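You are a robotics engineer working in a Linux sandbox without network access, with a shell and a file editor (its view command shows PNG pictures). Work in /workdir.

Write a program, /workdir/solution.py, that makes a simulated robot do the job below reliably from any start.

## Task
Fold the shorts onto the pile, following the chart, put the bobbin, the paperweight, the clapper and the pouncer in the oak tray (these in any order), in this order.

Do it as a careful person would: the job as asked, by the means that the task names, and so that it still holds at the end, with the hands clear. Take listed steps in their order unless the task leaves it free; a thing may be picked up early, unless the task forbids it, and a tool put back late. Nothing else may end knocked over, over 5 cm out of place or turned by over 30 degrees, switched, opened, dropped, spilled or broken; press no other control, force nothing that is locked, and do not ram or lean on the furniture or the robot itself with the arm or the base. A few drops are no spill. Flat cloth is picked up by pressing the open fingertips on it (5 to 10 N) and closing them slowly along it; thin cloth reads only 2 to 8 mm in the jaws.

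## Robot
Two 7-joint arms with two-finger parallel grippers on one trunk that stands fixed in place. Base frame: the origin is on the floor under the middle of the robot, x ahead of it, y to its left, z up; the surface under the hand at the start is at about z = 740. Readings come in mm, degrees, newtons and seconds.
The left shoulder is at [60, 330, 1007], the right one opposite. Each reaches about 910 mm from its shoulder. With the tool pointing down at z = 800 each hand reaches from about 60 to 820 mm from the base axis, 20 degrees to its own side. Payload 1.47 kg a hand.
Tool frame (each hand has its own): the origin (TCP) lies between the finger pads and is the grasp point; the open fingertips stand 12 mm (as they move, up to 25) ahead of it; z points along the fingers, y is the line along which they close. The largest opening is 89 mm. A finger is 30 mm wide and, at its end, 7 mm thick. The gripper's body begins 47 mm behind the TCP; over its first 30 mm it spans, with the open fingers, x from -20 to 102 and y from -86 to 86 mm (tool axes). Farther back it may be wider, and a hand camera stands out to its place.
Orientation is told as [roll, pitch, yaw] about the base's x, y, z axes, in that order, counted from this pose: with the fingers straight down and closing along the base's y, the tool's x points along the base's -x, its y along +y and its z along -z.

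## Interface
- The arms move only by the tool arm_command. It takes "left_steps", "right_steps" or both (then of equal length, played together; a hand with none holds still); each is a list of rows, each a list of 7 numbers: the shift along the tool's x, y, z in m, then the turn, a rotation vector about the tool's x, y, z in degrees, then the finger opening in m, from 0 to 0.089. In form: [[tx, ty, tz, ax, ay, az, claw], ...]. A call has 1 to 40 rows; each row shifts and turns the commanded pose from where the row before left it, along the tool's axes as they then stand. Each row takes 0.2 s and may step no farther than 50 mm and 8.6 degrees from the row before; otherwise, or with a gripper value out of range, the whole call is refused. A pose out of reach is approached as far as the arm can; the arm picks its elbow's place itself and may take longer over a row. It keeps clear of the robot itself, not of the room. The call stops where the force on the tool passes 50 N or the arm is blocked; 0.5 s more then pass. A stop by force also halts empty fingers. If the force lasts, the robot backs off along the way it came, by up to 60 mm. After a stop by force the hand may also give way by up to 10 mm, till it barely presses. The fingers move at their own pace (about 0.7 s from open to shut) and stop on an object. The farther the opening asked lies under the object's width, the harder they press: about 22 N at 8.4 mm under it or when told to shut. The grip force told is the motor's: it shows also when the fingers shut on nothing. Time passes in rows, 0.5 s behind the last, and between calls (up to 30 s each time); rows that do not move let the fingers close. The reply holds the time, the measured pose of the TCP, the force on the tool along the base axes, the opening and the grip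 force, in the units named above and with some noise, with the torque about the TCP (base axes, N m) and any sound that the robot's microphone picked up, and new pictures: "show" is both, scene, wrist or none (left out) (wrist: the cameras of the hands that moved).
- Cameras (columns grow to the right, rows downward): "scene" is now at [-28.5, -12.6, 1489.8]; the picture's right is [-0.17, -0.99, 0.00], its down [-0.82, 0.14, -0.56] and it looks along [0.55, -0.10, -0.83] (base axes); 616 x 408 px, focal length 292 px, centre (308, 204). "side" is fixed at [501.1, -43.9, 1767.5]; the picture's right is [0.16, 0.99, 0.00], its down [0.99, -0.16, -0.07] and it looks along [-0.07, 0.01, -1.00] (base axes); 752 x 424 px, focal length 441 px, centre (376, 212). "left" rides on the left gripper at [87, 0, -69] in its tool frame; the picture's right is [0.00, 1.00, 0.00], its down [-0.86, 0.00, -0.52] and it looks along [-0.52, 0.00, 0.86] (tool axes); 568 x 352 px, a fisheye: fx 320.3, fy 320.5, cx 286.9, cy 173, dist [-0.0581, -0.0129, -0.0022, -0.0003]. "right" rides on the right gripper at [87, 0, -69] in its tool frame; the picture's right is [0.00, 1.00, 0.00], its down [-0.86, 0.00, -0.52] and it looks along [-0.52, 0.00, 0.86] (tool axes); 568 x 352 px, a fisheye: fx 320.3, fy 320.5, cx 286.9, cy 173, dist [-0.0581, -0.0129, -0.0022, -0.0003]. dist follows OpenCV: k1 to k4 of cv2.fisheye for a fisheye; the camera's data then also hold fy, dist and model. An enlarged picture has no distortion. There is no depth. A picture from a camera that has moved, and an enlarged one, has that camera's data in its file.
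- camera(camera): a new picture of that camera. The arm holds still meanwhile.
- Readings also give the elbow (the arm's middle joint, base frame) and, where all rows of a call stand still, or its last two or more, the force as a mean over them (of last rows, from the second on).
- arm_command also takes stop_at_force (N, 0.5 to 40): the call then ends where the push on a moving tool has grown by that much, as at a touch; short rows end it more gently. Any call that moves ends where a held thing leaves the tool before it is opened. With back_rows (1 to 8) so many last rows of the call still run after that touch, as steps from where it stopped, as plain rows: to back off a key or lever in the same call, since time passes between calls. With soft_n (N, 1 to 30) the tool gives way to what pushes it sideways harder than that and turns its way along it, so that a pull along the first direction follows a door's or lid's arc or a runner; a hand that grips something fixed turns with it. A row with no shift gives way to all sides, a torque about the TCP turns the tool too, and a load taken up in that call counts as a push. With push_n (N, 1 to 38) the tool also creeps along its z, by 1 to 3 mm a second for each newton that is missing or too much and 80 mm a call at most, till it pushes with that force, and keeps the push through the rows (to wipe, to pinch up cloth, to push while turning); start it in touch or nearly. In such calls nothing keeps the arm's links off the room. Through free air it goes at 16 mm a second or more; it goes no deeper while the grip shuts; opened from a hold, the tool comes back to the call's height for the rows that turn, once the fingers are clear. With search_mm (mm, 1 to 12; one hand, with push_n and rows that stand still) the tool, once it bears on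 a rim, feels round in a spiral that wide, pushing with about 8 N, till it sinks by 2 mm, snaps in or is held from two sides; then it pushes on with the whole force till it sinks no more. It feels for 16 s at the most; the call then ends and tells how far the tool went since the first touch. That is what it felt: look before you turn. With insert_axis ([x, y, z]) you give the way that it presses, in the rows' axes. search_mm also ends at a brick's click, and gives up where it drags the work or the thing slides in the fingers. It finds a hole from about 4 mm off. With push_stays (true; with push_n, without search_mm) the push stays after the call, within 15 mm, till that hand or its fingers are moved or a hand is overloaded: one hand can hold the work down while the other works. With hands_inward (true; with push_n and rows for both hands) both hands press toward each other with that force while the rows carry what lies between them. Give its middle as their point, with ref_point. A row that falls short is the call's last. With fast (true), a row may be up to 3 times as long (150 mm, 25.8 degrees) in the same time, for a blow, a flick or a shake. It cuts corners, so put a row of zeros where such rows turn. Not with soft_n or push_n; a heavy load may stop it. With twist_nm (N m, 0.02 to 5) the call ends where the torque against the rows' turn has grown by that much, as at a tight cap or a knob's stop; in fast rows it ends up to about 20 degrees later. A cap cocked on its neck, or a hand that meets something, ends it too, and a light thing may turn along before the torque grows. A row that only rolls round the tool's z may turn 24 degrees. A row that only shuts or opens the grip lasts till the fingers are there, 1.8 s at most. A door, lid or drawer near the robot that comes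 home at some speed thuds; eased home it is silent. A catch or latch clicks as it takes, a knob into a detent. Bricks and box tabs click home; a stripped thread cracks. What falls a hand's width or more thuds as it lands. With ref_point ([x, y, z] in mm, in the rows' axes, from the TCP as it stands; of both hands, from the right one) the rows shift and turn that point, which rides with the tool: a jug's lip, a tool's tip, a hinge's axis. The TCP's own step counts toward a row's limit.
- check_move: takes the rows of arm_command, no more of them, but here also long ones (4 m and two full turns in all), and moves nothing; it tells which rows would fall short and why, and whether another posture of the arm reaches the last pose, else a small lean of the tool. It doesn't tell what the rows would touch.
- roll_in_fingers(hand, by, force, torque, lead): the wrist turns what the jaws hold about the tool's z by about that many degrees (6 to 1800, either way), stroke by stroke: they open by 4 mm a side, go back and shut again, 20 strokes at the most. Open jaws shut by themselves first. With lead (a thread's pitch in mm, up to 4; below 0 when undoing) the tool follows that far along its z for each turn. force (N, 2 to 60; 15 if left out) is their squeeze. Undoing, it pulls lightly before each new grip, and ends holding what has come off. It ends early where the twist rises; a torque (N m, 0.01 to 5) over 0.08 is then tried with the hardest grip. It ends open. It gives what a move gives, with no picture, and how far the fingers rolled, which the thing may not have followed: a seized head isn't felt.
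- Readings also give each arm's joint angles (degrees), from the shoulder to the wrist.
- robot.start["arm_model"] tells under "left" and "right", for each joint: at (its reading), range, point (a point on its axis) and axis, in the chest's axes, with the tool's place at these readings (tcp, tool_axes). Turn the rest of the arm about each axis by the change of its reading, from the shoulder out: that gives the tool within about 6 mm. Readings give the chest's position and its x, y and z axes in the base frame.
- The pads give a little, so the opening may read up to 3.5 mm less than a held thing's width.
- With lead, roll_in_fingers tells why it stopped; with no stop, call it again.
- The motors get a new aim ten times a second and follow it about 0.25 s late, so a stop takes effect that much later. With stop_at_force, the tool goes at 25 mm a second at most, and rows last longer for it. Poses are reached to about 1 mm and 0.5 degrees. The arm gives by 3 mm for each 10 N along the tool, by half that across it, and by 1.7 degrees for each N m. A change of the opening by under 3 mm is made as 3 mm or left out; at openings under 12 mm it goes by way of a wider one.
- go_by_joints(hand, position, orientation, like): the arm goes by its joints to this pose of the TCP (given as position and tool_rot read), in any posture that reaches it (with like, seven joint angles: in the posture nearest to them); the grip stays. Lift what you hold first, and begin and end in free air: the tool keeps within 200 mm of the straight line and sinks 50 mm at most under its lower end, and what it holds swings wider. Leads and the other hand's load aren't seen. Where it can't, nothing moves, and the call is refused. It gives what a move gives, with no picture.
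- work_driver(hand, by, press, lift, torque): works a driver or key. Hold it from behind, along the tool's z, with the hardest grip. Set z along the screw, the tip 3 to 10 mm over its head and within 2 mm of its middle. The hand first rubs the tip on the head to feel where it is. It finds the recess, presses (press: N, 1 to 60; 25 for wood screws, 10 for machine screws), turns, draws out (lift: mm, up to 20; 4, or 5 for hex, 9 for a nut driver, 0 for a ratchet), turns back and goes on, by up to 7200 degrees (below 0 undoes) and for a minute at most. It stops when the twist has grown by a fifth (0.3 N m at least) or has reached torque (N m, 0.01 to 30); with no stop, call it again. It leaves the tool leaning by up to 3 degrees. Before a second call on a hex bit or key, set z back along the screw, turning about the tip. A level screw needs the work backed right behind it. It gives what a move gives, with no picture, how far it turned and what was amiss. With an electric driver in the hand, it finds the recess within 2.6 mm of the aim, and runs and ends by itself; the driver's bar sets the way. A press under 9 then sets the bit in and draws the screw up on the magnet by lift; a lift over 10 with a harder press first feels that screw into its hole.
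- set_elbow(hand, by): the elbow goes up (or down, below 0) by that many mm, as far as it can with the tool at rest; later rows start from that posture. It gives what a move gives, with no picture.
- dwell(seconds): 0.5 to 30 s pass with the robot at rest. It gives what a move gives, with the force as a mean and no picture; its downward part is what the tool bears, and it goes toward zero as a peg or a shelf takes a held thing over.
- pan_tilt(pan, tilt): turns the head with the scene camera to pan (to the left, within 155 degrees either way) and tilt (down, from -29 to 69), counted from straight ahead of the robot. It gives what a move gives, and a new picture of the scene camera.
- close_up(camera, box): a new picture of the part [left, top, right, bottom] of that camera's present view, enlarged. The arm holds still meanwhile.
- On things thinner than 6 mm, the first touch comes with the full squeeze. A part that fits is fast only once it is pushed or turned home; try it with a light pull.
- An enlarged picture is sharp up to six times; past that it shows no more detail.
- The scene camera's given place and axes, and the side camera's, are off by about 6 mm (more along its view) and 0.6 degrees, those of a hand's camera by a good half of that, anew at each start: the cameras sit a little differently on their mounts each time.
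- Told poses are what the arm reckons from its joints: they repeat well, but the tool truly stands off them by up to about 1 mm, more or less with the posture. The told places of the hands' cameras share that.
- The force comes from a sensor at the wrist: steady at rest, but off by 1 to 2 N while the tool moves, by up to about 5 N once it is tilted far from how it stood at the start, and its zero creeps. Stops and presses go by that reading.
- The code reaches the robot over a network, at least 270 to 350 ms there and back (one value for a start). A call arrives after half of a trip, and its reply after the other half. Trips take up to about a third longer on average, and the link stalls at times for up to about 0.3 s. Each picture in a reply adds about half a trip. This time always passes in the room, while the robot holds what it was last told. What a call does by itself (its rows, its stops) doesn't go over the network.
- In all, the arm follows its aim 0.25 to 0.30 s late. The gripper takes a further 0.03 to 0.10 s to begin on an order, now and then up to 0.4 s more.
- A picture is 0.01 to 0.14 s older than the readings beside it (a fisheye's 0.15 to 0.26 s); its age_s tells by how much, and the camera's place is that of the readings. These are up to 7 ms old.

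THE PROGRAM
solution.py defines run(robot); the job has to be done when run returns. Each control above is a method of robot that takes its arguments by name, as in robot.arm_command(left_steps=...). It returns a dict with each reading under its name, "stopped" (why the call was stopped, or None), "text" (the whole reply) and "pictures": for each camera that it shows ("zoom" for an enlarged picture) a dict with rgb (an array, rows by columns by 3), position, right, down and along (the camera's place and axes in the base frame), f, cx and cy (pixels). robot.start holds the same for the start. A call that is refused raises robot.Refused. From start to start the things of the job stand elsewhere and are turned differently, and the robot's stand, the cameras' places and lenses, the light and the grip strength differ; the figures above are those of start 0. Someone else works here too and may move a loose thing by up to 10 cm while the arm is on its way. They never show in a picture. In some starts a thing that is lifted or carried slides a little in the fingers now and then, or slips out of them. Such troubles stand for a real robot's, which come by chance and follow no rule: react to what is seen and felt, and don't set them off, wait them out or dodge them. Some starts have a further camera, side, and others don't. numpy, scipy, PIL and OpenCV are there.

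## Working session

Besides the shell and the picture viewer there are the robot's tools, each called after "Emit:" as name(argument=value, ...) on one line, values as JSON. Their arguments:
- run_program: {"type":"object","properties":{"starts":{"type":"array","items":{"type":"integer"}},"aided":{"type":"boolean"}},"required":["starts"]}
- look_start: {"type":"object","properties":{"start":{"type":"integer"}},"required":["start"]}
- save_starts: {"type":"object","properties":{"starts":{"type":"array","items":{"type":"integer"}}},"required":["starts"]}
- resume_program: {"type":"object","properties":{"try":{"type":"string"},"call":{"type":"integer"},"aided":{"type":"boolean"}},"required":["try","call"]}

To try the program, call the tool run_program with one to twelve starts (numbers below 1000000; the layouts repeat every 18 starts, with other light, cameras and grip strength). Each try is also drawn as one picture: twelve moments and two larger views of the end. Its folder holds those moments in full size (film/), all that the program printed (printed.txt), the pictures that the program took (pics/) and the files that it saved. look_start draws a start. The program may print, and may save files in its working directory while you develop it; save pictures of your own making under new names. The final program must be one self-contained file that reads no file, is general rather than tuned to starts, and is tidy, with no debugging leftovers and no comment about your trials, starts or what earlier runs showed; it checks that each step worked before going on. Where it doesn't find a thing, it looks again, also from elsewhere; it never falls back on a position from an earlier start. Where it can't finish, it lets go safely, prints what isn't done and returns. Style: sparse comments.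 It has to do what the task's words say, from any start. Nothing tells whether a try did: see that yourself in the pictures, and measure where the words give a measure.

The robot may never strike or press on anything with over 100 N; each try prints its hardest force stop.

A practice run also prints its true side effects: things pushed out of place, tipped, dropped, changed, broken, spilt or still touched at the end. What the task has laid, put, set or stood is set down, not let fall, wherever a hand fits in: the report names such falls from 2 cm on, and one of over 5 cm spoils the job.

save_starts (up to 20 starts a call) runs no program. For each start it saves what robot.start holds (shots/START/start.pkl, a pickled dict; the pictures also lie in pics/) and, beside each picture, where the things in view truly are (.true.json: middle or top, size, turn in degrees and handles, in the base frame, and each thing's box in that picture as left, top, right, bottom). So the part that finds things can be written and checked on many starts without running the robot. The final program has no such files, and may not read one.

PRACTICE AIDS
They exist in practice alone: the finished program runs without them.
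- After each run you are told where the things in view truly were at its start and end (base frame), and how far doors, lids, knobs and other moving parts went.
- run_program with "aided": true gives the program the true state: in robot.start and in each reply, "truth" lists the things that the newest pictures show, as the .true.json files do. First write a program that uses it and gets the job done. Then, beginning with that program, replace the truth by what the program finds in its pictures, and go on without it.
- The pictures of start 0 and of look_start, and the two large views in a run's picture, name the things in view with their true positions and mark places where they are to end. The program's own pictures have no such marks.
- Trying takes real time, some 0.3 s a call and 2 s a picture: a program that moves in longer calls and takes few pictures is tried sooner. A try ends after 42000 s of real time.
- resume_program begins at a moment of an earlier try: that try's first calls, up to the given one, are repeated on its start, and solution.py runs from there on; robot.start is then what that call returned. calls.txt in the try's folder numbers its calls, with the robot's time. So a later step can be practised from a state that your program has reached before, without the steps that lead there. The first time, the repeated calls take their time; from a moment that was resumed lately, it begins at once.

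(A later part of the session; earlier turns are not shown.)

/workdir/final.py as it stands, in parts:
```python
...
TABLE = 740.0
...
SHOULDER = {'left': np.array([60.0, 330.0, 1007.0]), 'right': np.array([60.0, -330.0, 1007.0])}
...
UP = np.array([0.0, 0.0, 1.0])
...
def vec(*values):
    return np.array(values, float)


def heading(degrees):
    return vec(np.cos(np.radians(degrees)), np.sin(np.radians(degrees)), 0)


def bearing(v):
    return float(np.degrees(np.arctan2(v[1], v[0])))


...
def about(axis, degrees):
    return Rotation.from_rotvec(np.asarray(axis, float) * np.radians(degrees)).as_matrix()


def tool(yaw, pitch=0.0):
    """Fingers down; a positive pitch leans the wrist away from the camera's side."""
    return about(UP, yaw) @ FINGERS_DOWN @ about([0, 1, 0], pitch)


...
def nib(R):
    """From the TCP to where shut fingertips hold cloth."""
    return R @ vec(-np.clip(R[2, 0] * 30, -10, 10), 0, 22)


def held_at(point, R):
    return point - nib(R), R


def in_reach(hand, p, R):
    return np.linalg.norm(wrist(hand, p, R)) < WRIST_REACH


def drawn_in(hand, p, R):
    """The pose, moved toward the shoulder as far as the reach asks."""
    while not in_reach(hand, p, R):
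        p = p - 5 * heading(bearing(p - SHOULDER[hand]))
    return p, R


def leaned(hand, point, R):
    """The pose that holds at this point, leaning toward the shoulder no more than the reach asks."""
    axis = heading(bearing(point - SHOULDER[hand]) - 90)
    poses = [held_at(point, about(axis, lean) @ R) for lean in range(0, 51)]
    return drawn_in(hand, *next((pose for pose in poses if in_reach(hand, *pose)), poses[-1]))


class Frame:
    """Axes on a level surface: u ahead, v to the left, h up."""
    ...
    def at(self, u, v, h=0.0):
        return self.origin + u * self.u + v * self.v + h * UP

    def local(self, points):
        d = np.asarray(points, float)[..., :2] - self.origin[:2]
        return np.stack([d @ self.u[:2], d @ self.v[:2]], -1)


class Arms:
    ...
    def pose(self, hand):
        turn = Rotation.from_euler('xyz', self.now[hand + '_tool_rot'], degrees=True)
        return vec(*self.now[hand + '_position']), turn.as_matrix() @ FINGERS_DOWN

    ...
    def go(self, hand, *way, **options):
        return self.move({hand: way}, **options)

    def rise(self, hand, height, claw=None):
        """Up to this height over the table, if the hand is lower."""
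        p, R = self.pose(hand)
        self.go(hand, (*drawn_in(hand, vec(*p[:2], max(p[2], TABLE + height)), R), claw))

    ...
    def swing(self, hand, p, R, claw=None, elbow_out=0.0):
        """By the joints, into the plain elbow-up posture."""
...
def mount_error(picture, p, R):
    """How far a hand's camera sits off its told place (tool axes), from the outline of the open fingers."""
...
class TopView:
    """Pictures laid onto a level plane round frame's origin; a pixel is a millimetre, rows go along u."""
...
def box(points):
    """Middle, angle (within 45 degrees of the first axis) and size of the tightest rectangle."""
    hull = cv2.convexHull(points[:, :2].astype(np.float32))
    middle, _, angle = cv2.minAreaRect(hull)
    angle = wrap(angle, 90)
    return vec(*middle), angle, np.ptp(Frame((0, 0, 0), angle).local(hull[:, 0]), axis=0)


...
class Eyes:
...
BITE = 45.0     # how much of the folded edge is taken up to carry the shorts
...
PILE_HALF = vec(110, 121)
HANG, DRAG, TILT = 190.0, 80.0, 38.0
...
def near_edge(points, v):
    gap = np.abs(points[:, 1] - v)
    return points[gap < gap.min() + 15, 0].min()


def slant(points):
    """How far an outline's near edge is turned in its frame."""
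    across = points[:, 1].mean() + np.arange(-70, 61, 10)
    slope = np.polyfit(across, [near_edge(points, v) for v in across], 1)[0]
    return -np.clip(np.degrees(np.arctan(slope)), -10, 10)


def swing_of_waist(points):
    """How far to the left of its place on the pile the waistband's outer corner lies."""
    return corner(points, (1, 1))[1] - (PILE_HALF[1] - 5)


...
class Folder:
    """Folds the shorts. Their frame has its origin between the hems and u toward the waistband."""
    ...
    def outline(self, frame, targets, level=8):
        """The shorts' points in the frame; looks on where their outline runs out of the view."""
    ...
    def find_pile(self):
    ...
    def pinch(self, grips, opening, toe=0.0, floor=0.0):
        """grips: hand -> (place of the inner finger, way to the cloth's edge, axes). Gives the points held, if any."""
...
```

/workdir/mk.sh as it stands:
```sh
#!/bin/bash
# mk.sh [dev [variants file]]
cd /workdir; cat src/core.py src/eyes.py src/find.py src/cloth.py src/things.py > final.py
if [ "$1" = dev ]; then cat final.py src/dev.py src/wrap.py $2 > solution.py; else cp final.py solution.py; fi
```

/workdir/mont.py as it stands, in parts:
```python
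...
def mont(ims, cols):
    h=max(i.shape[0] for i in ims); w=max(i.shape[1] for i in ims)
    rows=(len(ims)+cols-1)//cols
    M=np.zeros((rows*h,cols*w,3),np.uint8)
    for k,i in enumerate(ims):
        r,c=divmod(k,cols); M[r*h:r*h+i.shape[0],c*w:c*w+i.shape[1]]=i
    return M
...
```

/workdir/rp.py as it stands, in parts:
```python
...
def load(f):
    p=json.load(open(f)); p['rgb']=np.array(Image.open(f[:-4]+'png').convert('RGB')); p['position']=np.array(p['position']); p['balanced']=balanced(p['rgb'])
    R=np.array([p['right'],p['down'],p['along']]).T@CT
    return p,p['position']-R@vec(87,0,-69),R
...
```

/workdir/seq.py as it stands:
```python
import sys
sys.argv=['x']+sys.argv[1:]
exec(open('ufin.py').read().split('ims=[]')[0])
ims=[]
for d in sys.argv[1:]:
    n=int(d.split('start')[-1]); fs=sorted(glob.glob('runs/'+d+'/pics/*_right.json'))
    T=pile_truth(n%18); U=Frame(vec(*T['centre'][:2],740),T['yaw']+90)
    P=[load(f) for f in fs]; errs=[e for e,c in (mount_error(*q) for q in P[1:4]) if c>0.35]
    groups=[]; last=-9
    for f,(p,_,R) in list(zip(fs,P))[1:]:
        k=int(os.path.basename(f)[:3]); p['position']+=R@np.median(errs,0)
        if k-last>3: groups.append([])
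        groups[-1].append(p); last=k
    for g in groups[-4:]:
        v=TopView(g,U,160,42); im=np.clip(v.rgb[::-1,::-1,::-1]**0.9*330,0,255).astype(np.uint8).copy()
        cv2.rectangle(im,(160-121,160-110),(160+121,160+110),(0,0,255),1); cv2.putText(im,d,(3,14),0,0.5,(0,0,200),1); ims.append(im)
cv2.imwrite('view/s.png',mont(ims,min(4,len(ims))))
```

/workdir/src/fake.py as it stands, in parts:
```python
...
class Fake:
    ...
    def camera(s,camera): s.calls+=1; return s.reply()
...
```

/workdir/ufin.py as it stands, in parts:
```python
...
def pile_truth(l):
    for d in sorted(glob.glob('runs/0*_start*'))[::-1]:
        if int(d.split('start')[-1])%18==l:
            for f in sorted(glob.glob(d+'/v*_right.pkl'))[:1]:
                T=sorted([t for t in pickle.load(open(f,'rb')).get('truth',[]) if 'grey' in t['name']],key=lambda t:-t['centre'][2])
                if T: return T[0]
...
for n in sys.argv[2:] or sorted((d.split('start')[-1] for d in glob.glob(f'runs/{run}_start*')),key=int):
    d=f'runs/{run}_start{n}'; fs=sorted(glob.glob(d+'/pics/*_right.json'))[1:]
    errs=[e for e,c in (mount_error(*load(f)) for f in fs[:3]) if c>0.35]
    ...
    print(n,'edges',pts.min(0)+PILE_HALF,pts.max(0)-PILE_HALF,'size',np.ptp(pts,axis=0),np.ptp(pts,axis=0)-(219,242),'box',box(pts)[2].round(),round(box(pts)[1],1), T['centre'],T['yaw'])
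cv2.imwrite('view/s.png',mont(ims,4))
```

```bash
cd /workdir; ls -d runs/0{28,30,34,35}_start* | awk -F'start' '{l=$2%18; if(l==4||l==7||l==17||l==11) print $0,l}'; for d in runs/034_start364 runs/034_start367 runs/035_start557; do echo $d; head -75 $d/calls.txt | awk '{printf "%s%s ",$1,substr($4,1,1)}'; echo; done; cat src/v3.py; python3 ufin.py 034 364 367 377 371 373; python3 ufin.py 030; python3 ufin.py 028
```

```text
runs/028_start112 4
runs/028_start115 7
runs/028_start119 11
runs/030_start233 17
runs/030_start238 4
runs/034_start364 4
runs/034_start367 7
runs/034_start371 11
runs/034_start377 17
runs/035_start544 4
runs/035_start551 11
runs/035_start557 17
runs/034_start364
1a 2g 3c 4g 5c 6g 7c 8c 9g 10c 11g 12c 13a 14g 15a 16a 17a 18a 19g 20c 21g 22c 23g 24c 25g 26g 27a 28a 29a 30a 31a 32a 33g 34a 35g 36c 37g 38c 39a 40g 41a 42g 43a 44a 45a 46a 47a 48a 49a 50g 51a 52g 53c 54g 55c 56g 57c 58g 59a 60a 61a 62a 63a 64a 65a 66g 67c 68g 69c 70a 71g 72a 73a 74a 75a 
runs/034_start367
1a 2g 3c 4g 5c 6c 7g 8c 9g 10c 11g 12c 13a 14g 15a 16a 17a 18a 19g 20c 21g 22c 23g 24c 25g 26g 27a 28a 29a 30a 31a 32a 33g 34a 35g 36c 37g 38c 39a 40g 41a 42g 43a 44a 45a 46a 47a 48a 49a 50g 51a 52g 53c 54g 55c 56g 57c 58g 59a 60a 61a 62a 63a 64a 65g 66c 67a 68g 69a 70a 71a 72a 73a 74a 75a 
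runs/035_start557
1a 2g 3c 4g 5c 6c 7g 8c 9g 10c 11g 12c 13a 14g 15a 16a 17a 18a 19g 20c 21g 22c 23g 24g 25a 26a 27a 28a 29a 30a 31g 32a 33g 34c 35g 36c 37a 38g 39a 40g 41a 42a 43a 44a 45a 46a 47a 48g 49a 50g 51c 52g 53c 54g 55c 56g 57a 58a 59a 60a 61a 62a 63g 64c 65g 66c 67a 68g 69a 70a 71a 72a 73a 74a 75a 
def run(robot):
    arms=Arms(robot); eyes=Eyes(arms); f=Folder(arms,eyes)
    f.pile=Frame(vec(PX,PY,771),PA)
    show=lambda laid:print('swing',swing_of_waist(laid),laid.min(0)+PILE_HALF,laid.max(0)-PILE_HALF,np.ptp(laid,axis=0),box(laid)[1:])
    laid=f.outline(f.pile,[(0,0)]); show(laid)
    f.pat_down(f.square_up(laid))
    show(f.outline(f.pile,[(0,0)]))
PX,PY,PA=706,-669,-30
364 edges [-5. 22.] [-6. 12.] size [219. 232.] [  0. -10.] box [213. 220.] 7.7 [706.0, -669.0, 763.0] -120.0
367 edges [-7. 13.] [-7. -3.] size [220. 226.] [  1. -16.] box [217. 220.] 4.1 [615.0, -659.0, 763.0] -93.0
377 edges [-3. 11.] [ 3. -6.] size [226. 225.] [  7. -17.] box [221. 221.] 3.6 [705.0, -643.0, 763.0] -88.0
371 edges [ 9. -2.] [16. -5.] size [227. 239.] [ 8. -3.] box [226. 238.] -1.1 [545.0, -664.0, 763.0] -92.0
373 edges [10.  7.] [19. -2.] size [229. 233.] [10. -9.] box [225. 230.] -2.4 [456.0, -561.0, 763.0] -86.0
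228 edges [4. 5.] [ 5. -7.] size [221. 230.] [  2. -12.] box [221. 230.] 0.0 [568.0, -551.0, 763.0] -105.0
229 edges [1. 5.] [14.  4.] size [233. 241.] [14. -1.] box [222. 235.] -5.6 [456.0, -561.0, 763.0] -86.0
230 edges [ 5. 11.] [ 4. -4.] size [219. 227.] [  0. -15.] box [219. 227.] 0.0 [614.0, -658.0, 763.0] -83.0
231 edges [-2. 11.] [-8. -9.] size [214. 222.] [ -5. -20.] box [213. 221.] 1.1 [457.0, -725.0, 763.0] -101.0
232 edges [ 2. 12.] [-3. -4.] size [215. 226.] [ -4. -16.] box [213. 226.] -1.1 [535.0, -631.0, 763.0] -88.0
233 edges [ 4. 13.] [ 6. -2.] size [222. 227.] [  3. -15.] box [221. 225.] 4.0 [705.0, -643.0, 763.0] -88.0
234 edges [1. 6.] [5. 1.] size [224. 237.] [ 5. -5.] box [224. 237.] 0.4 [497.0, -600.0, 763.0] -100.0
235 edges [5. 1.] [ 4. -8.] size [219. 233.] [ 0. -9.] box [219. 233.] 0.3 [472.0, -652.0, 763.0] -73.0
237 edges [8. 9.] [ 6. -3.] size [218. 230.] [ -1. -12.] box [218. 228.] 1.5 [415.0, -662.0, 763.0] -99.0
238 edges [-1. 20.] [ 0. -2.] size [221. 220.] [  2. -22.] box [220. 219.] 1.7 [706.0, -669.0, 763.0] -120.0
242 edges [2. 2.] [ 9. -3.] size [227. 237.] [ 8. -5.] box [227. 237.] 0.4 [569.0, -623.0, 763.0] -88.0
244 edges [-15.  -2.] [ -5. -10.] size [230. 234.] [11. -8.] box [216. 214.] -10.7 [400.0, -672.0, 763.0] -87.0
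108 edges [-4.  8.] [-9. -5.] size [215. 229.] [ -4. -13.] box [215. 229.] -0.5 [497.0, -600.0, 763.0] -100.0
109 edges [-6.  9.] [-6.  4.] size [220. 237.] [ 1. -5.] box [217. 233.] -2.7 [472.0, -652.0, 763.0] -73.0
110 edges [2. 9.] [ 4. -4.] size [222. 229.] [  3. -13.] box [222. 229.] 0.0 [594.0, -664.0, 763.0] -87.0
111 edges [-1. 12.] [ 5. -1.] size [226. 229.] [  7. -13.] box [224. 228.] 3.1 [415.0, -662.0, 763.0] -99.0
112 edges [ 0. 17.] [ 5. -2.] size [225. 223.] [  6. -19.] box [221. 220.] 4.1 [706.0, -669.0, 763.0] -120.0
113 edges [ 0. 14.] [-1. -6.] size [219. 222.] [  0. -20.] box [219. 222.] 0.0 [535.0, -554.0, 763.0] -87.0
114 edges [ 5. 15.] [ 8. -3.] size [223. 224.] [  4. -18.] box [222. 223.] -0.9 [490.0, -506.0, 763.0] -81.0
115 edges [ 6. 15.] [6. 4.] size [220. 231.] [  1. -11.] box [222. 227.] -2.7 [615.0, -659.0, 763.0] -93.0
116 edges [ 9. 17.] [17.  0.] size [228. 225.] [  9. -17.] box [227. 208.] 5.6 [569.0, -623.0, 763.0] -88.0
117 edges [ 5. 21.] [5. 8.] size [220. 229.] [  1. -13.] box [220. 228.] 0.6 [624.0, -669.0, 763.0] -62.0
118 edges [-6. 10.] [ 0. -2.] size [226. 230.] [  7. -12.] box [222. 226.] 3.6 [400.0, -672.0, 763.0] -87.0
119 edges [-4. 10.] [-5. -4.] size [219. 228.] [  0. -14.] box [212. 223.] -4.1 [545.0, -664.0, 763.0] -92.0
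```

```bash
cd /workdir; python3 - <<'E'
import json,glob,numpy as np
for l in (4,7,17):
    for f in glob.glob(f'shots/{l}/**/*scene*.true.json',recursive=True)[:1]:
        J=json.load(open(f)); T=J if isinstance(J,list) else J.get('things',J)
        t=[t for t in T if t['name']=='blue shorts'][0]; c=np.array(t['own_corners']); d=c[0]-c[1]
        print(l,(c[0]+c[1])/2,np.degrees(np.arctan2(d[1],d[0]))-90)
E
cat > src/v6.py <<'E'

import os
def lay_way(self, P, over, kind):
    run = HANG + DRAG
    return over(run, HANG + 45, 0), [over(run, HANG - 5, 0), over(run - 45, HANG - 30, TILT / 4), over(run / 2, HANG / 2, 0.7 * TILT), over(35, 36, TILT), over(0, 20, TILT)]

def onto_pile(self, F, points, turn_over):
    arms, P = self.arms, Frame(self.pile.at(-79, 7), self.pile.angle + 2)
    v = points[:, 1].mean() - 3 * (1 if turn_over else -1)
    grip = F.at(near_edge(points, v) + BITE + 5, v)
    yaw, end_yaw = F.angle + 0.75 * slant(points) + (270 if turn_over else 90), P.angle + 90
    R = tool(yaw)
    arms.swing('right', grip - (BITE + 25) / 2 * F.u + 130 * UP, R)
    held = self.pinch({'right': (grip, -F.u, R)}, BITE + 25, floor=F.origin[2] - TABLE)
    point = held['right']
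    def over(ahead, h, tilt, most=50, side=0):
        point, R = P.at(ahead, side, h), about(P.v, -tilt) @ tool(end_yaw)
        axis = heading(bearing(point - SHOULDER['right']) - 90)
        poses = [held_at(point, about(axis, lean) @ R) for lean in range(0, max(int(most - tilt), 0) + 1)]
        return drawn_in('right', *next((pose for pose in poses if in_reach('right', *pose)), poses[-1]))
    way = [leaned('right', point + ahead * F.u + vec(-near, 0, h), R)
           for ahead, h, near in ((5, 25, 0), (30, 100, 5), (45, HANG - 10, 20), (30, HANG + 55, 45))]
    start, laying = LAY(over)
    print([(*self.pile.local(p + nib(R)).round().tolist(), round((p + nib(R))[2] - 771), round(np.degrees(np.arcsin(R[:, 2] @ P.u)))) for p, R in [start] + laying])
    halfway = (point + start[0]) / 2 * (0.9, 1, 0) + (TABLE + HANG + 75) * UP
    way.append(leaned('right', halfway, tool((yaw + end_yaw) / 2)))
    print(arms.go('right', *way, start, step=30, turn=7))
    if PICS: zoom(self)
    for part in (laying[:2], laying[2:]) if PICS else (laying,):
        print(arms.go('right', *part, step=30))
        if PICS: zoom(self)
    p, R = arms.pose('right')
    p = p + 8 * UP
    arms.go('right', (p, None, 34), (p + UP,), (p + 2 * UP,), (p + 4 * UP - 12 * P.u,), (p + 12 * UP - 35 * P.u,),
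            (p + 40 * UP - 55 * P.u,), (p + 110 * UP - 55 * P.u,))

def zoom(self):
    self.arms.robot.camera(camera='right')

def run(robot):
    arms = Arms(robot); eyes = Eyes(arms); f = Folder(arms, eyes)
    l = int(os.getcwd().split('start')[-1]) % 18
    f.frame = Frame(vec(*FR[l][:2], 740), FR[l][2])
    points = f.outline(f.frame, [(240, 115)], 15)
    f.pile = Frame(vec(*{4: (706, -669), 7: (615, -659), 17: (705, -643)}[l], 771), 0); f.find_pile()
    show = lambda laid: print('swing', swing_of_waist(laid).round(), laid.min(0) + PILE_HALF, laid.max(0) - PILE_HALF, np.ptp(laid, axis=0), np.round(box(laid)[1]))
    onto_pile(f, f.frame, points, True)
    laid = f.outline(f.pile, [(0, 0)]); show(laid)
    AFTER(f, laid, show)
PICS = False
AFTER = lambda f, laid, show: None
E
```

```text
4 [ 403. -250.  748.] 0.0
7 [ 403. -250.  748.] 0.0
17 [ 403. -250.  748.] 0.0
```

```bash
cd /workdir; cat >> src/v6.py <<'E'
FR = {l: (403, -250, 0) for l in (4, 7, 17)}
def lean_cap(most):
    def lay(over):
        start = over(270, HANG + 45, 0, most)
        return start, [over(270, HANG - 5, 0, most), over(225, HANG - 30, TILT / 4, most), over(135, HANG / 2, 0.7 * TILT, most + 10), over(35, 36, TILT), over(0, 20, TILT)]
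    return lay
E
(cat final.py src/v6.py; echo "LAY=lean_cap(32)") > solution.py
```

```text
(no output)
```

Emit:
resume_program(try="runs/035_start544", call=52)

```text
start 544: the program ran to its end; ended at 159 s after 19 calls; force stops 0; side effects: none; picture: runs/039_start544/film.png
truly, at the start (base frame, mm): blue shorts middle [584.0, -250.0, 743.0], its own corners (two of the hem, then the upper outer ends) [[403.0, -10.0, 748.0], [403.0, -490.0, 748.0], [767.0, -397.0, 748.0], [766.0, -105.0, 752.0]], the middle of its top edge [767.0, -250.0, 742.0], 100% lying open; bobbin middle [463.0, 47.0, 760.0], turned -86.0 degrees; hem tray top [742.0, 126.0, 744.0], turned -79.0 degrees; paperweight middle [511.0, 117.0, 758.0], turned 116.0 degrees; clapper middle [550.0, 228.0, 756.0], turned -106.0 degrees; pouncer middle [555.0, 22.0, 753.0], turned -65.0 degrees; oak tray middle [742.0, 126.0, 752.0], turned -79.0 degrees
truly, at the end (base frame, mm): blue shorts middle [702.0, -655.0, 783.0], its own corners (two of the hem, then the upper outer ends) [[702.0, -748.0, 772.0], [714.0, -787.0, 772.0], [767.0, -740.0, 774.0], [782.0, -744.0, 787.0]], the middle of its top edge [837.0, -629.0, 776.0], 30% lying open; bobbin middle [463.0, 47.0, 760.0], turned -86.0 degrees; hem tray top [742.0, 126.0, 744.0], turned -79.0 degrees; paperweight middle [511.0, 117.0, 758.0], turned 116.0 degrees; clapper middle [550.0, 228.0, 756.0], turned -106.0 degrees; pouncer middle [555.0, 22.0, 753.0], turned -65.0 degrees; folded grey shorts middle [706.0, -669.0, 763.0], turned -120.0 degrees; folded grey shorts middle [717.0, -648.0, 747.0], turned -123.0 degrees; oak tray middle [742.0, 126.0, 752.0], turned -79.0 degrees
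[(71.0, 10.0, 235, 32), (86.0, 11.0, 185, 32), (86.0, 12.0, 160, 31), (56.0, 12.0, 95, 27), (-44.0, 8.0, 36, 38), (-79.0, 7.0, 20, 38)]
True
True
swing -10.0 [-3. 11.] [-6. -9.] [217. 222.] 0.0
```

```bash
cd /workdir; cat >> src/v6.py <<'E'
def steep(most, tilt=TILT):
    def lay(over):
        start = over(270, HANG + 35, 0, most)
        return start, [over(270, HANG - 5, 0, most), over(225, HANG - 30, TILT / 4, most), over(135, HANG / 2 + 15, 0.6 * TILT, most + 12), over(70, 60, 0.85 * tilt), over(35, 36, tilt), over(0, 20, tilt)]
    return lay
E
(cat final.py src/v6.py; echo "LAY=steep(22)") > solution.py
```

```text
(no output)
```

Emit:
resume_program(try="runs/035_start544", call=52)

```text
start 544: the program ran to its end; ended at 157 s after 19 calls; force stops 0; side effects: none; picture: runs/040_start544/film.png
truly, at the start (base frame, mm): blue shorts middle [584.0, -250.0, 743.0], its own corners (two of the hem, then the upper outer ends) [[403.0, -10.0, 748.0], [403.0, -490.0, 748.0], [767.0, -397.0, 748.0], [766.0, -105.0, 752.0]], the middle of its top edge [767.0, -250.0, 742.0], 100% lying open; bobbin middle [463.0, 47.0, 760.0], turned -86.0 degrees; hem tray top [742.0, 126.0, 744.0], turned -79.0 degrees; paperweight middle [511.0, 117.0, 758.0], turned 116.0 degrees; clapper middle [550.0, 228.0, 756.0], turned -106.0 degrees; pouncer middle [555.0, 22.0, 753.0], turned -65.0 degrees; oak tray middle [742.0, 126.0, 752.0], turned -79.0 degrees
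truly, at the end (base frame, mm): blue shorts middle [693.0, -645.0, 786.0], its own corners (two of the hem, then the upper outer ends) [[667.0, -730.0, 772.0], [690.0, -758.0, 772.0], [751.0, -718.0, 772.0], [768.0, -725.0, 781.0]], the middle of its top edge [811.0, -600.0, 775.0], 28% lying open; bobbin middle [463.0, 47.0, 760.0], turned -86.0 degrees; hem tray top [742.0, 126.0, 744.0], turned -79.0 degrees; paperweight middle [511.0, 117.0, 758.0], turned 116.0 degrees; clapper middle [550.0, 228.0, 756.0], turned -106.0 degrees; pouncer middle [555.0, 22.0, 753.0], turned -65.0 degrees; folded grey shorts middle [706.0, -669.0, 763.0], turned -120.0 degrees; folded grey shorts middle [717.0, -648.0, 747.0], turned -123.0 degrees; oak tray middle [742.0, 126.0, 752.0], turned -79.0 degrees
[(31.0, 8.0, 225, 22), (46.0, 9.0, 185, 22), (46.0, 10.0, 160, 21), (56.0, 12.0, 110, 23), (-9.0, 9.0, 60, 32), (-44.0, 8.0, 36, 38), (-79.0, 7.0, 20, 38)]
True
True
swing 5.0 [-8. 15.] [-24.   2.] [204. 229.] 0.0
```

```bash
cd /workdir; (cat final.py src/v6.py; echo "LAY=lean_cap(31)") > solution.py
```

```text
(no output)
```

Emit:
resume_program(try="runs/035_start557", call=48)

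```text
start 557: the program ran to its end; ended at 152 s after 18 calls; force stops 0; side effects: none; picture: runs/041_start557/film.png
truly, at the start (base frame, mm): blue shorts middle [584.0, -250.0, 743.0], its own corners (two of the hem, then the upper outer ends) [[403.0, -10.0, 748.0], [403.0, -490.0, 748.0], [767.0, -397.0, 748.0], [766.0, -105.0, 752.0]], the middle of its top edge [767.0, -250.0, 742.0], 100% lying open; bobbin middle [580.0, 242.0, 760.0], turned -87.0 degrees; hem tray top [799.0, 97.0, 744.0], turned -89.0 degrees; paperweight middle [536.0, 143.0, 758.0], turned -105.0 degrees; clapper middle [420.0, 171.0, 756.0], turned -97.0 degrees; pouncer middle [505.0, 46.0, 753.0], turned 131.0 degrees
truly, at the end (base frame, mm): blue shorts middle [705.0, -629.0, 783.0], its own corners (two of the hem, then the upper outer ends) [[734.0, -673.0, 772.0], [757.0, -700.0, 772.0], [811.0, -673.0, 768.0], [830.0, -656.0, 782.0]], the middle of its top edge [816.0, -530.0, 775.0], 30% lying open; bobbin middle [580.0, 242.0, 760.0], turned -87.0 degrees; hem tray top [799.0, 97.0, 744.0], turned -89.0 degrees; paperweight middle [536.0, 143.0, 758.0], turned -105.0 degrees; clapper middle [420.0, 171.0, 756.0], turned -97.0 degrees; pouncer middle [505.0, 46.0, 753.0], turned 131.0 degrees; folded grey shorts middle [705.0, -643.0, 763.0], turned -88.0 degrees; folded grey shorts middle [702.0, -643.0, 747.0], turned -91.0 degrees; folding chart middle [938.0, -274.0, 873.0], turned -87.0 degrees
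[(111.0, 46.0, 235, 28), (121.0, 43.0, 185, 28), (118.0, 26.0, 160, 29), (56.0, 12.0, 95, 27), (-44.0, 8.0, 36, 38), (-79.0, 7.0, 20, 38)]
True
True
swing -4.0 [ 1. 17.] [13. -8.] [232. 217.] 5.0
```

Emit:
resume_program(try="runs/034_start364", call=50)

```text
start 364: the program ran to its end; ended at 157 s after 19 calls; force stops 0; side effects: none; picture: runs/042_start364/film.png
truly, at the start (base frame, mm): blue shorts middle [584.0, -250.0, 743.0], its own corners (two of the hem, then the upper outer ends) [[403.0, -10.0, 748.0], [403.0, -490.0, 748.0], [767.0, -398.0, 748.0], [766.0, -105.0, 752.0]], the middle of its top edge [767.0, -250.0, 742.0], 100% lying open; bobbin middle [463.0, 47.0, 760.0], turned -86.0 degrees; hem tray top [743.0, 126.0, 744.0], turned -79.0 degrees; paperweight middle [511.0, 117.0, 758.0], turned 116.0 degrees; clapper middle [550.0, 228.0, 756.0], turned -106.0 degrees; pouncer middle [555.0, 22.0, 753.0], turned -65.0 degrees; oak tray middle [743.0, 126.0, 752.0], turned -79.0 degrees; folding chart middle [936.0, -237.0, 873.0], turned -98.0 degrees
truly, at the end (base frame, mm): blue shorts middle [698.0, -645.0, 783.0], its own corners (two of the hem, then the upper outer ends) [[706.0, -751.0, 779.0], [717.0, -752.0, 772.0], [766.0, -719.0, 772.0], [787.0, -719.0, 791.0]], the middle of its top edge [834.0, -594.0, 772.0], 30% lying open; bobbin middle [463.0, 47.0, 760.0], turned -86.0 degrees; hem tray top [743.0, 126.0, 744.0], turned -79.0 degrees; paperweight middle [511.0, 117.0, 758.0], turned 116.0 degrees; clapper middle [550.0, 228.0, 756.0], turned -106.0 degrees; pouncer middle [555.0, 22.0, 753.0], turned -65.0 degrees; folded grey shorts middle [706.0, -670.0, 763.0], turned -120.0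 degrees; folded grey shorts middle [717.0, -648.0, 747.0], turned -123.0 degrees; oak tray middle [743.0, 126.0, 752.0], turned -79.0 degrees
[(71.0, 10.0, 235, 31), (81.0, 11.0, 185, 31), (86.0, 12.0, 160, 30), (56.0, 12.0, 95, 27), (-44.0, 8.0, 36, 38), (-79.0, 7.0, 20, 38)]
True
True
swing 12.0 [-7.  9.] [-10.   8.] [217. 241.] 10.0
```

```bash
cd /workdir; python3 - <<'E'
s=open('src/v6.py').read()
s=s.replace("""        return drawn_in('right', *next((pose for pose in poses if in_reach('right', *pose)), poses[-1]))
""","""        return next((pose for pose in poses if in_reach('right', *pose)), None) or over(ahead - 5, h, tilt, most, side)
""")
open('src/v6.py','w').write(s)
E
cat > lv.py <<'E'
import sys
exec(open('ufin.py').read().split('ims=[]')[0])
ims=[]
for d in sys.argv[1:]:
    n=int(d.split('start')[-1]); fs=sorted(glob.glob('runs/'+d+'/pics/*_right.json'))
    T=pile_truth(n%18); U=Frame(vec(*T['centre'][:2],740),T['yaw']+90)
    P=[load(f) for f in fs]; errs=[e for e,c in (mount_error(*q) for q in P[1:4]) if c>0.35]
    groups=[]; last=-9
    for f,(p,_,R) in list(zip(fs,P))[1:]:
        k=int(os.path.basename(f)[:3]); p['position']+=R@np.median(errs,0)
        if k-last>3: groups.append([])
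        groups[-1].append(p); last=k
    v=TopView(groups[-1],U,160,42); im=np.clip(v.rgb[::-1,::-1,::-1]**1.2*400,0,255).astype(np.uint8).copy()
    cv2.rectangle(im,(160-121,160-110),(160+121,160+110),(0,0,255),1); cv2.putText(im,d,(3,14),0,0.5,(0,0,200),1); ims.append(im)
cv2.imwrite('view/s.png',mont(ims,min(4,len(ims))))
E
(cat final.py src/v6.py; echo "LAY=lean_cap(33)") > solution.py
```

```text
(no output)
```

Emit:
resume_program(try="runs/035_start557", call=48)

```text
start 557: the program ran to its end; ended at 155 s after 18 calls; force stops 0; side effects: none; picture: runs/043_start557/film.png
truly, at the start (base frame, mm): blue shorts middle [584.0, -250.0, 743.0], its own corners (two of the hem, then the upper outer ends) [[403.0, -10.0, 748.0], [403.0, -490.0, 748.0], [767.0, -397.0, 748.0], [766.0, -105.0, 752.0]], the middle of its top edge [767.0, -250.0, 742.0], 100% lying open; bobbin middle [580.0, 242.0, 760.0], turned -87.0 degrees; hem tray top [799.0, 97.0, 744.0], turned -89.0 degrees; paperweight middle [536.0, 143.0, 758.0], turned -105.0 degrees; clapper middle [420.0, 171.0, 756.0], turned -97.0 degrees; pouncer middle [505.0, 46.0, 753.0], turned 131.0 degrees
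truly, at the end (base frame, mm): blue shorts middle [703.0, -628.0, 782.0], its own corners (two of the hem, then the upper outer ends) [[740.0, -694.0, 772.0], [776.0, -727.0, 761.0], [810.0, -672.0, 770.0], [833.0, -646.0, 780.0]], the middle of its top edge [812.0, -532.0, 772.0], 31% lying open; bobbin middle [580.0, 242.0, 760.0], turned -87.0 degrees; hem tray top [799.0, 97.0, 744.0], turned -89.0 degrees; paperweight middle [536.0, 143.0, 758.0], turned -105.0 degrees; clapper middle [420.0, 171.0, 756.0], turned -97.0 degrees; pouncer middle [505.0, 46.0, 753.0], turned 131.0 degrees; folded grey shorts middle [705.0, -643.0, 763.0], turned -88.0 degrees; folded grey shorts middle [702.0, -643.0, 747.0], turned -91.0 degrees; folding chart middle [938.0, -274.0, 873.0], turned -87.0 degrees
[(106.0, 13.0, 235, 30), (121.0, 14.0, 185, 30), (121.0, 14.0, 160, 30), (56.0, 12.0, 95, 27), (-44.0, 8.0, 36, 38), (-79.0, 7.0, 20, 38)]
True
True
swing 0.0 [-5. 12.] [16. -5.] [241. 225.] 7.0
```

```bash
cd /workdir; python3 lv.py 039_start544 040_start544 042_start364 041_start557 043_start557
```

```text
(no output)
```

View /workdir/view/s.png

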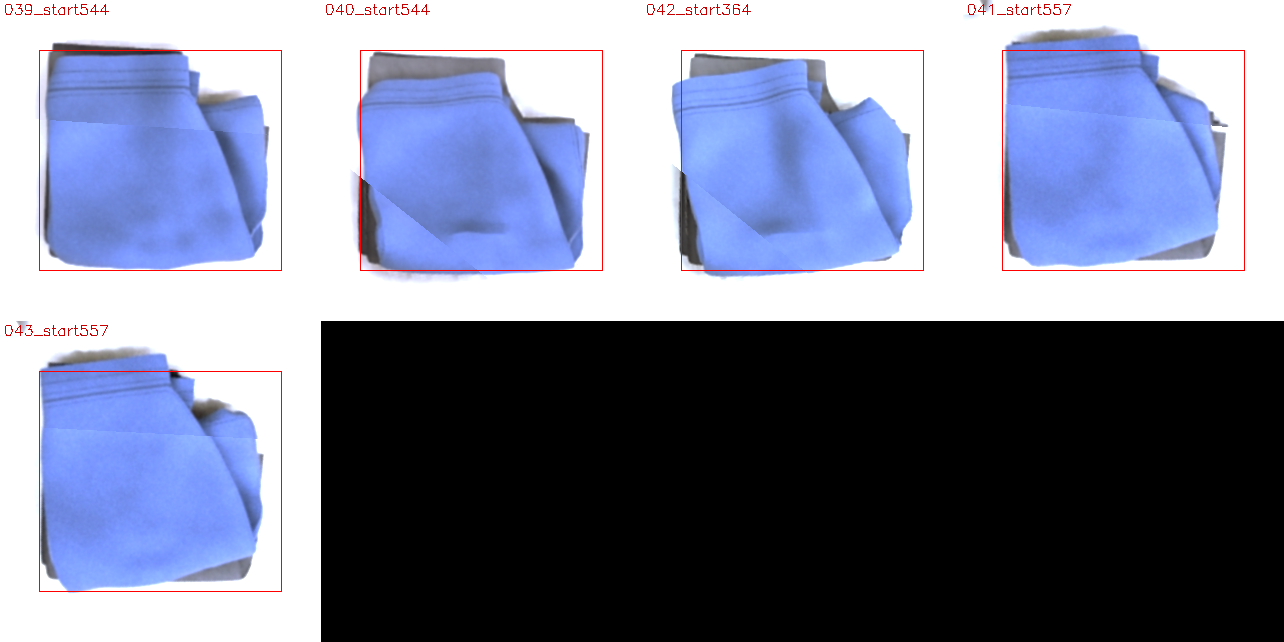

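```bash
cd /workdir; cat > src/v7.py <<'E'

def stroke(self, u, v, shift, opening=20, force=4):
    arms, P = self.arms, self.pile
    p, R = leaned('right', P.at(u, v, 50), tool(P.angle + 180))
    arms.swing('right', *drawn_in('right', p + 60 * UP, R), opening)
    arms.go('right', (p - 10 * UP, R))
    arms.go('right', (p - 62 * UP,), stop_at_force=force)
    print('touch', P.local(arms.pose('right')[0] + nib(R)).round(), (arms.pose('right')[0] + nib(R))[2].round(), arms.now['right_contact_force'])
    p = arms.pose('right')[0] + (1.1 * shift + 8 * np.sign(shift)) * P.v
    arms.go('right', (p,), step=6)
    print(arms.now['right_contact_force'])
    arms.go('right', (p + 10 * UP,), (p + 60 * UP,))
    arms.rise('right', 160)

def run(robot):
    arms=Arms(robot); eyes=Eyes(arms); f=Folder(arms,eyes)
    f.pile=Frame(vec(706,-669,771),-30)
    show=lambda laid:print('swing',swing_of_waist(laid).round(),laid.min(0)+PILE_HALF,laid.max(0)-PILE_HALF,np.ptp(laid,axis=0),round(box(laid)[1]))
    laid=f.outline(f.pile,[(0,0)]); show(laid)
    for _ in range(2):
        edge = laid[:, 1].min()
        u = laid[laid[:, 1] < edge + 25, 0].max() - 28
        v = laid[np.abs(laid[:, 0] - u) < 15, 1].min() + 15
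        print(u, v)
        stroke(f, u, v, -PILE_HALF[1] - edge, 0)
        laid=f.outline(f.pile,[(0,0)]); show(laid)
        if np.ptp(laid[:,1])>227: break
E
cat final.py src/v7.py > solution.py
```

```text
(no output)
```

Emit:
resume_program(try="runs/035_start544", call=67)

```text
start 544: the program ran to its end; ended at 199 s after 28 calls; force stops 0; side effects: none; picture: runs/044_start544/film.png
truly, at the start (base frame, mm): blue shorts middle [584.0, -250.0, 743.0], its own corners (two of the hem, then the upper outer ends) [[403.0, -10.0, 748.0], [403.0, -490.0, 748.0], [767.0, -397.0, 748.0], [766.0, -105.0, 752.0]], the middle of its top edge [767.0, -250.0, 742.0], 100% lying open; bobbin middle [463.0, 47.0, 760.0], turned -86.0 degrees; hem tray top [742.0, 126.0, 744.0], turned -79.0 degrees; paperweight middle [511.0, 117.0, 758.0], turned 116.0 degrees; clapper middle [550.0, 228.0, 756.0], turned -106.0 degrees; pouncer middle [555.0, 22.0, 753.0], turned -65.0 degrees; oak tray middle [742.0, 126.0, 752.0], turned -79.0 degrees
truly, at the end (base frame, mm): blue shorts middle [704.0, -664.0, 784.0], its own corners (two of the hem, then the upper outer ends) [[720.0, -734.0, 772.0], [704.0, -803.0, 760.0], [763.0, -753.0, 774.0], [787.0, -756.0, 786.0]], the middle of its top edge [849.0, -640.0, 776.0], 31% lying open; bobbin middle [463.0, 47.0, 760.0], turned -86.0 degrees; hem tray top [742.0, 126.0, 744.0], turned -79.0 degrees; paperweight middle [511.0, 117.0, 758.0], turned 116.0 degrees; clapper middle [550.0, 228.0, 756.0], turned -106.0 degrees; pouncer middle [555.0, 22.0, 753.0], turned -65.0 degrees; folded grey shorts middle [706.0, -669.0, 763.0], turned -120.0 degrees; folded grey shorts middle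 [717.0, -648.0, 747.0], turned -123.0 degrees; oak tray middle [742.0, 126.0, 752.0], turned -79.0 degrees
swing -13.0 [ 2. 24.] [ 6. -6.] [224. 212.] -3
40.0 -74.0
touch [ 40. -74.] 777.0 [0.8, -0.3, 2.0]
[0.5, 1.1, 1.5]
swing -15.0 [2. 9.] [ 6. -8.] [224. 225.] -4
42.0 -97.0
touch [ 42. -97.] 777.0 [0.0, 0.1, 1.4]
[0.9, 0.5, 2.2]
swing -18.0 [ 3. -1.] [  5. -16.] [222. 227.] -2
```

```bash
cd /workdir; ./mk.sh; python3 seq.py 044_start544
```

```text
(no output)
```

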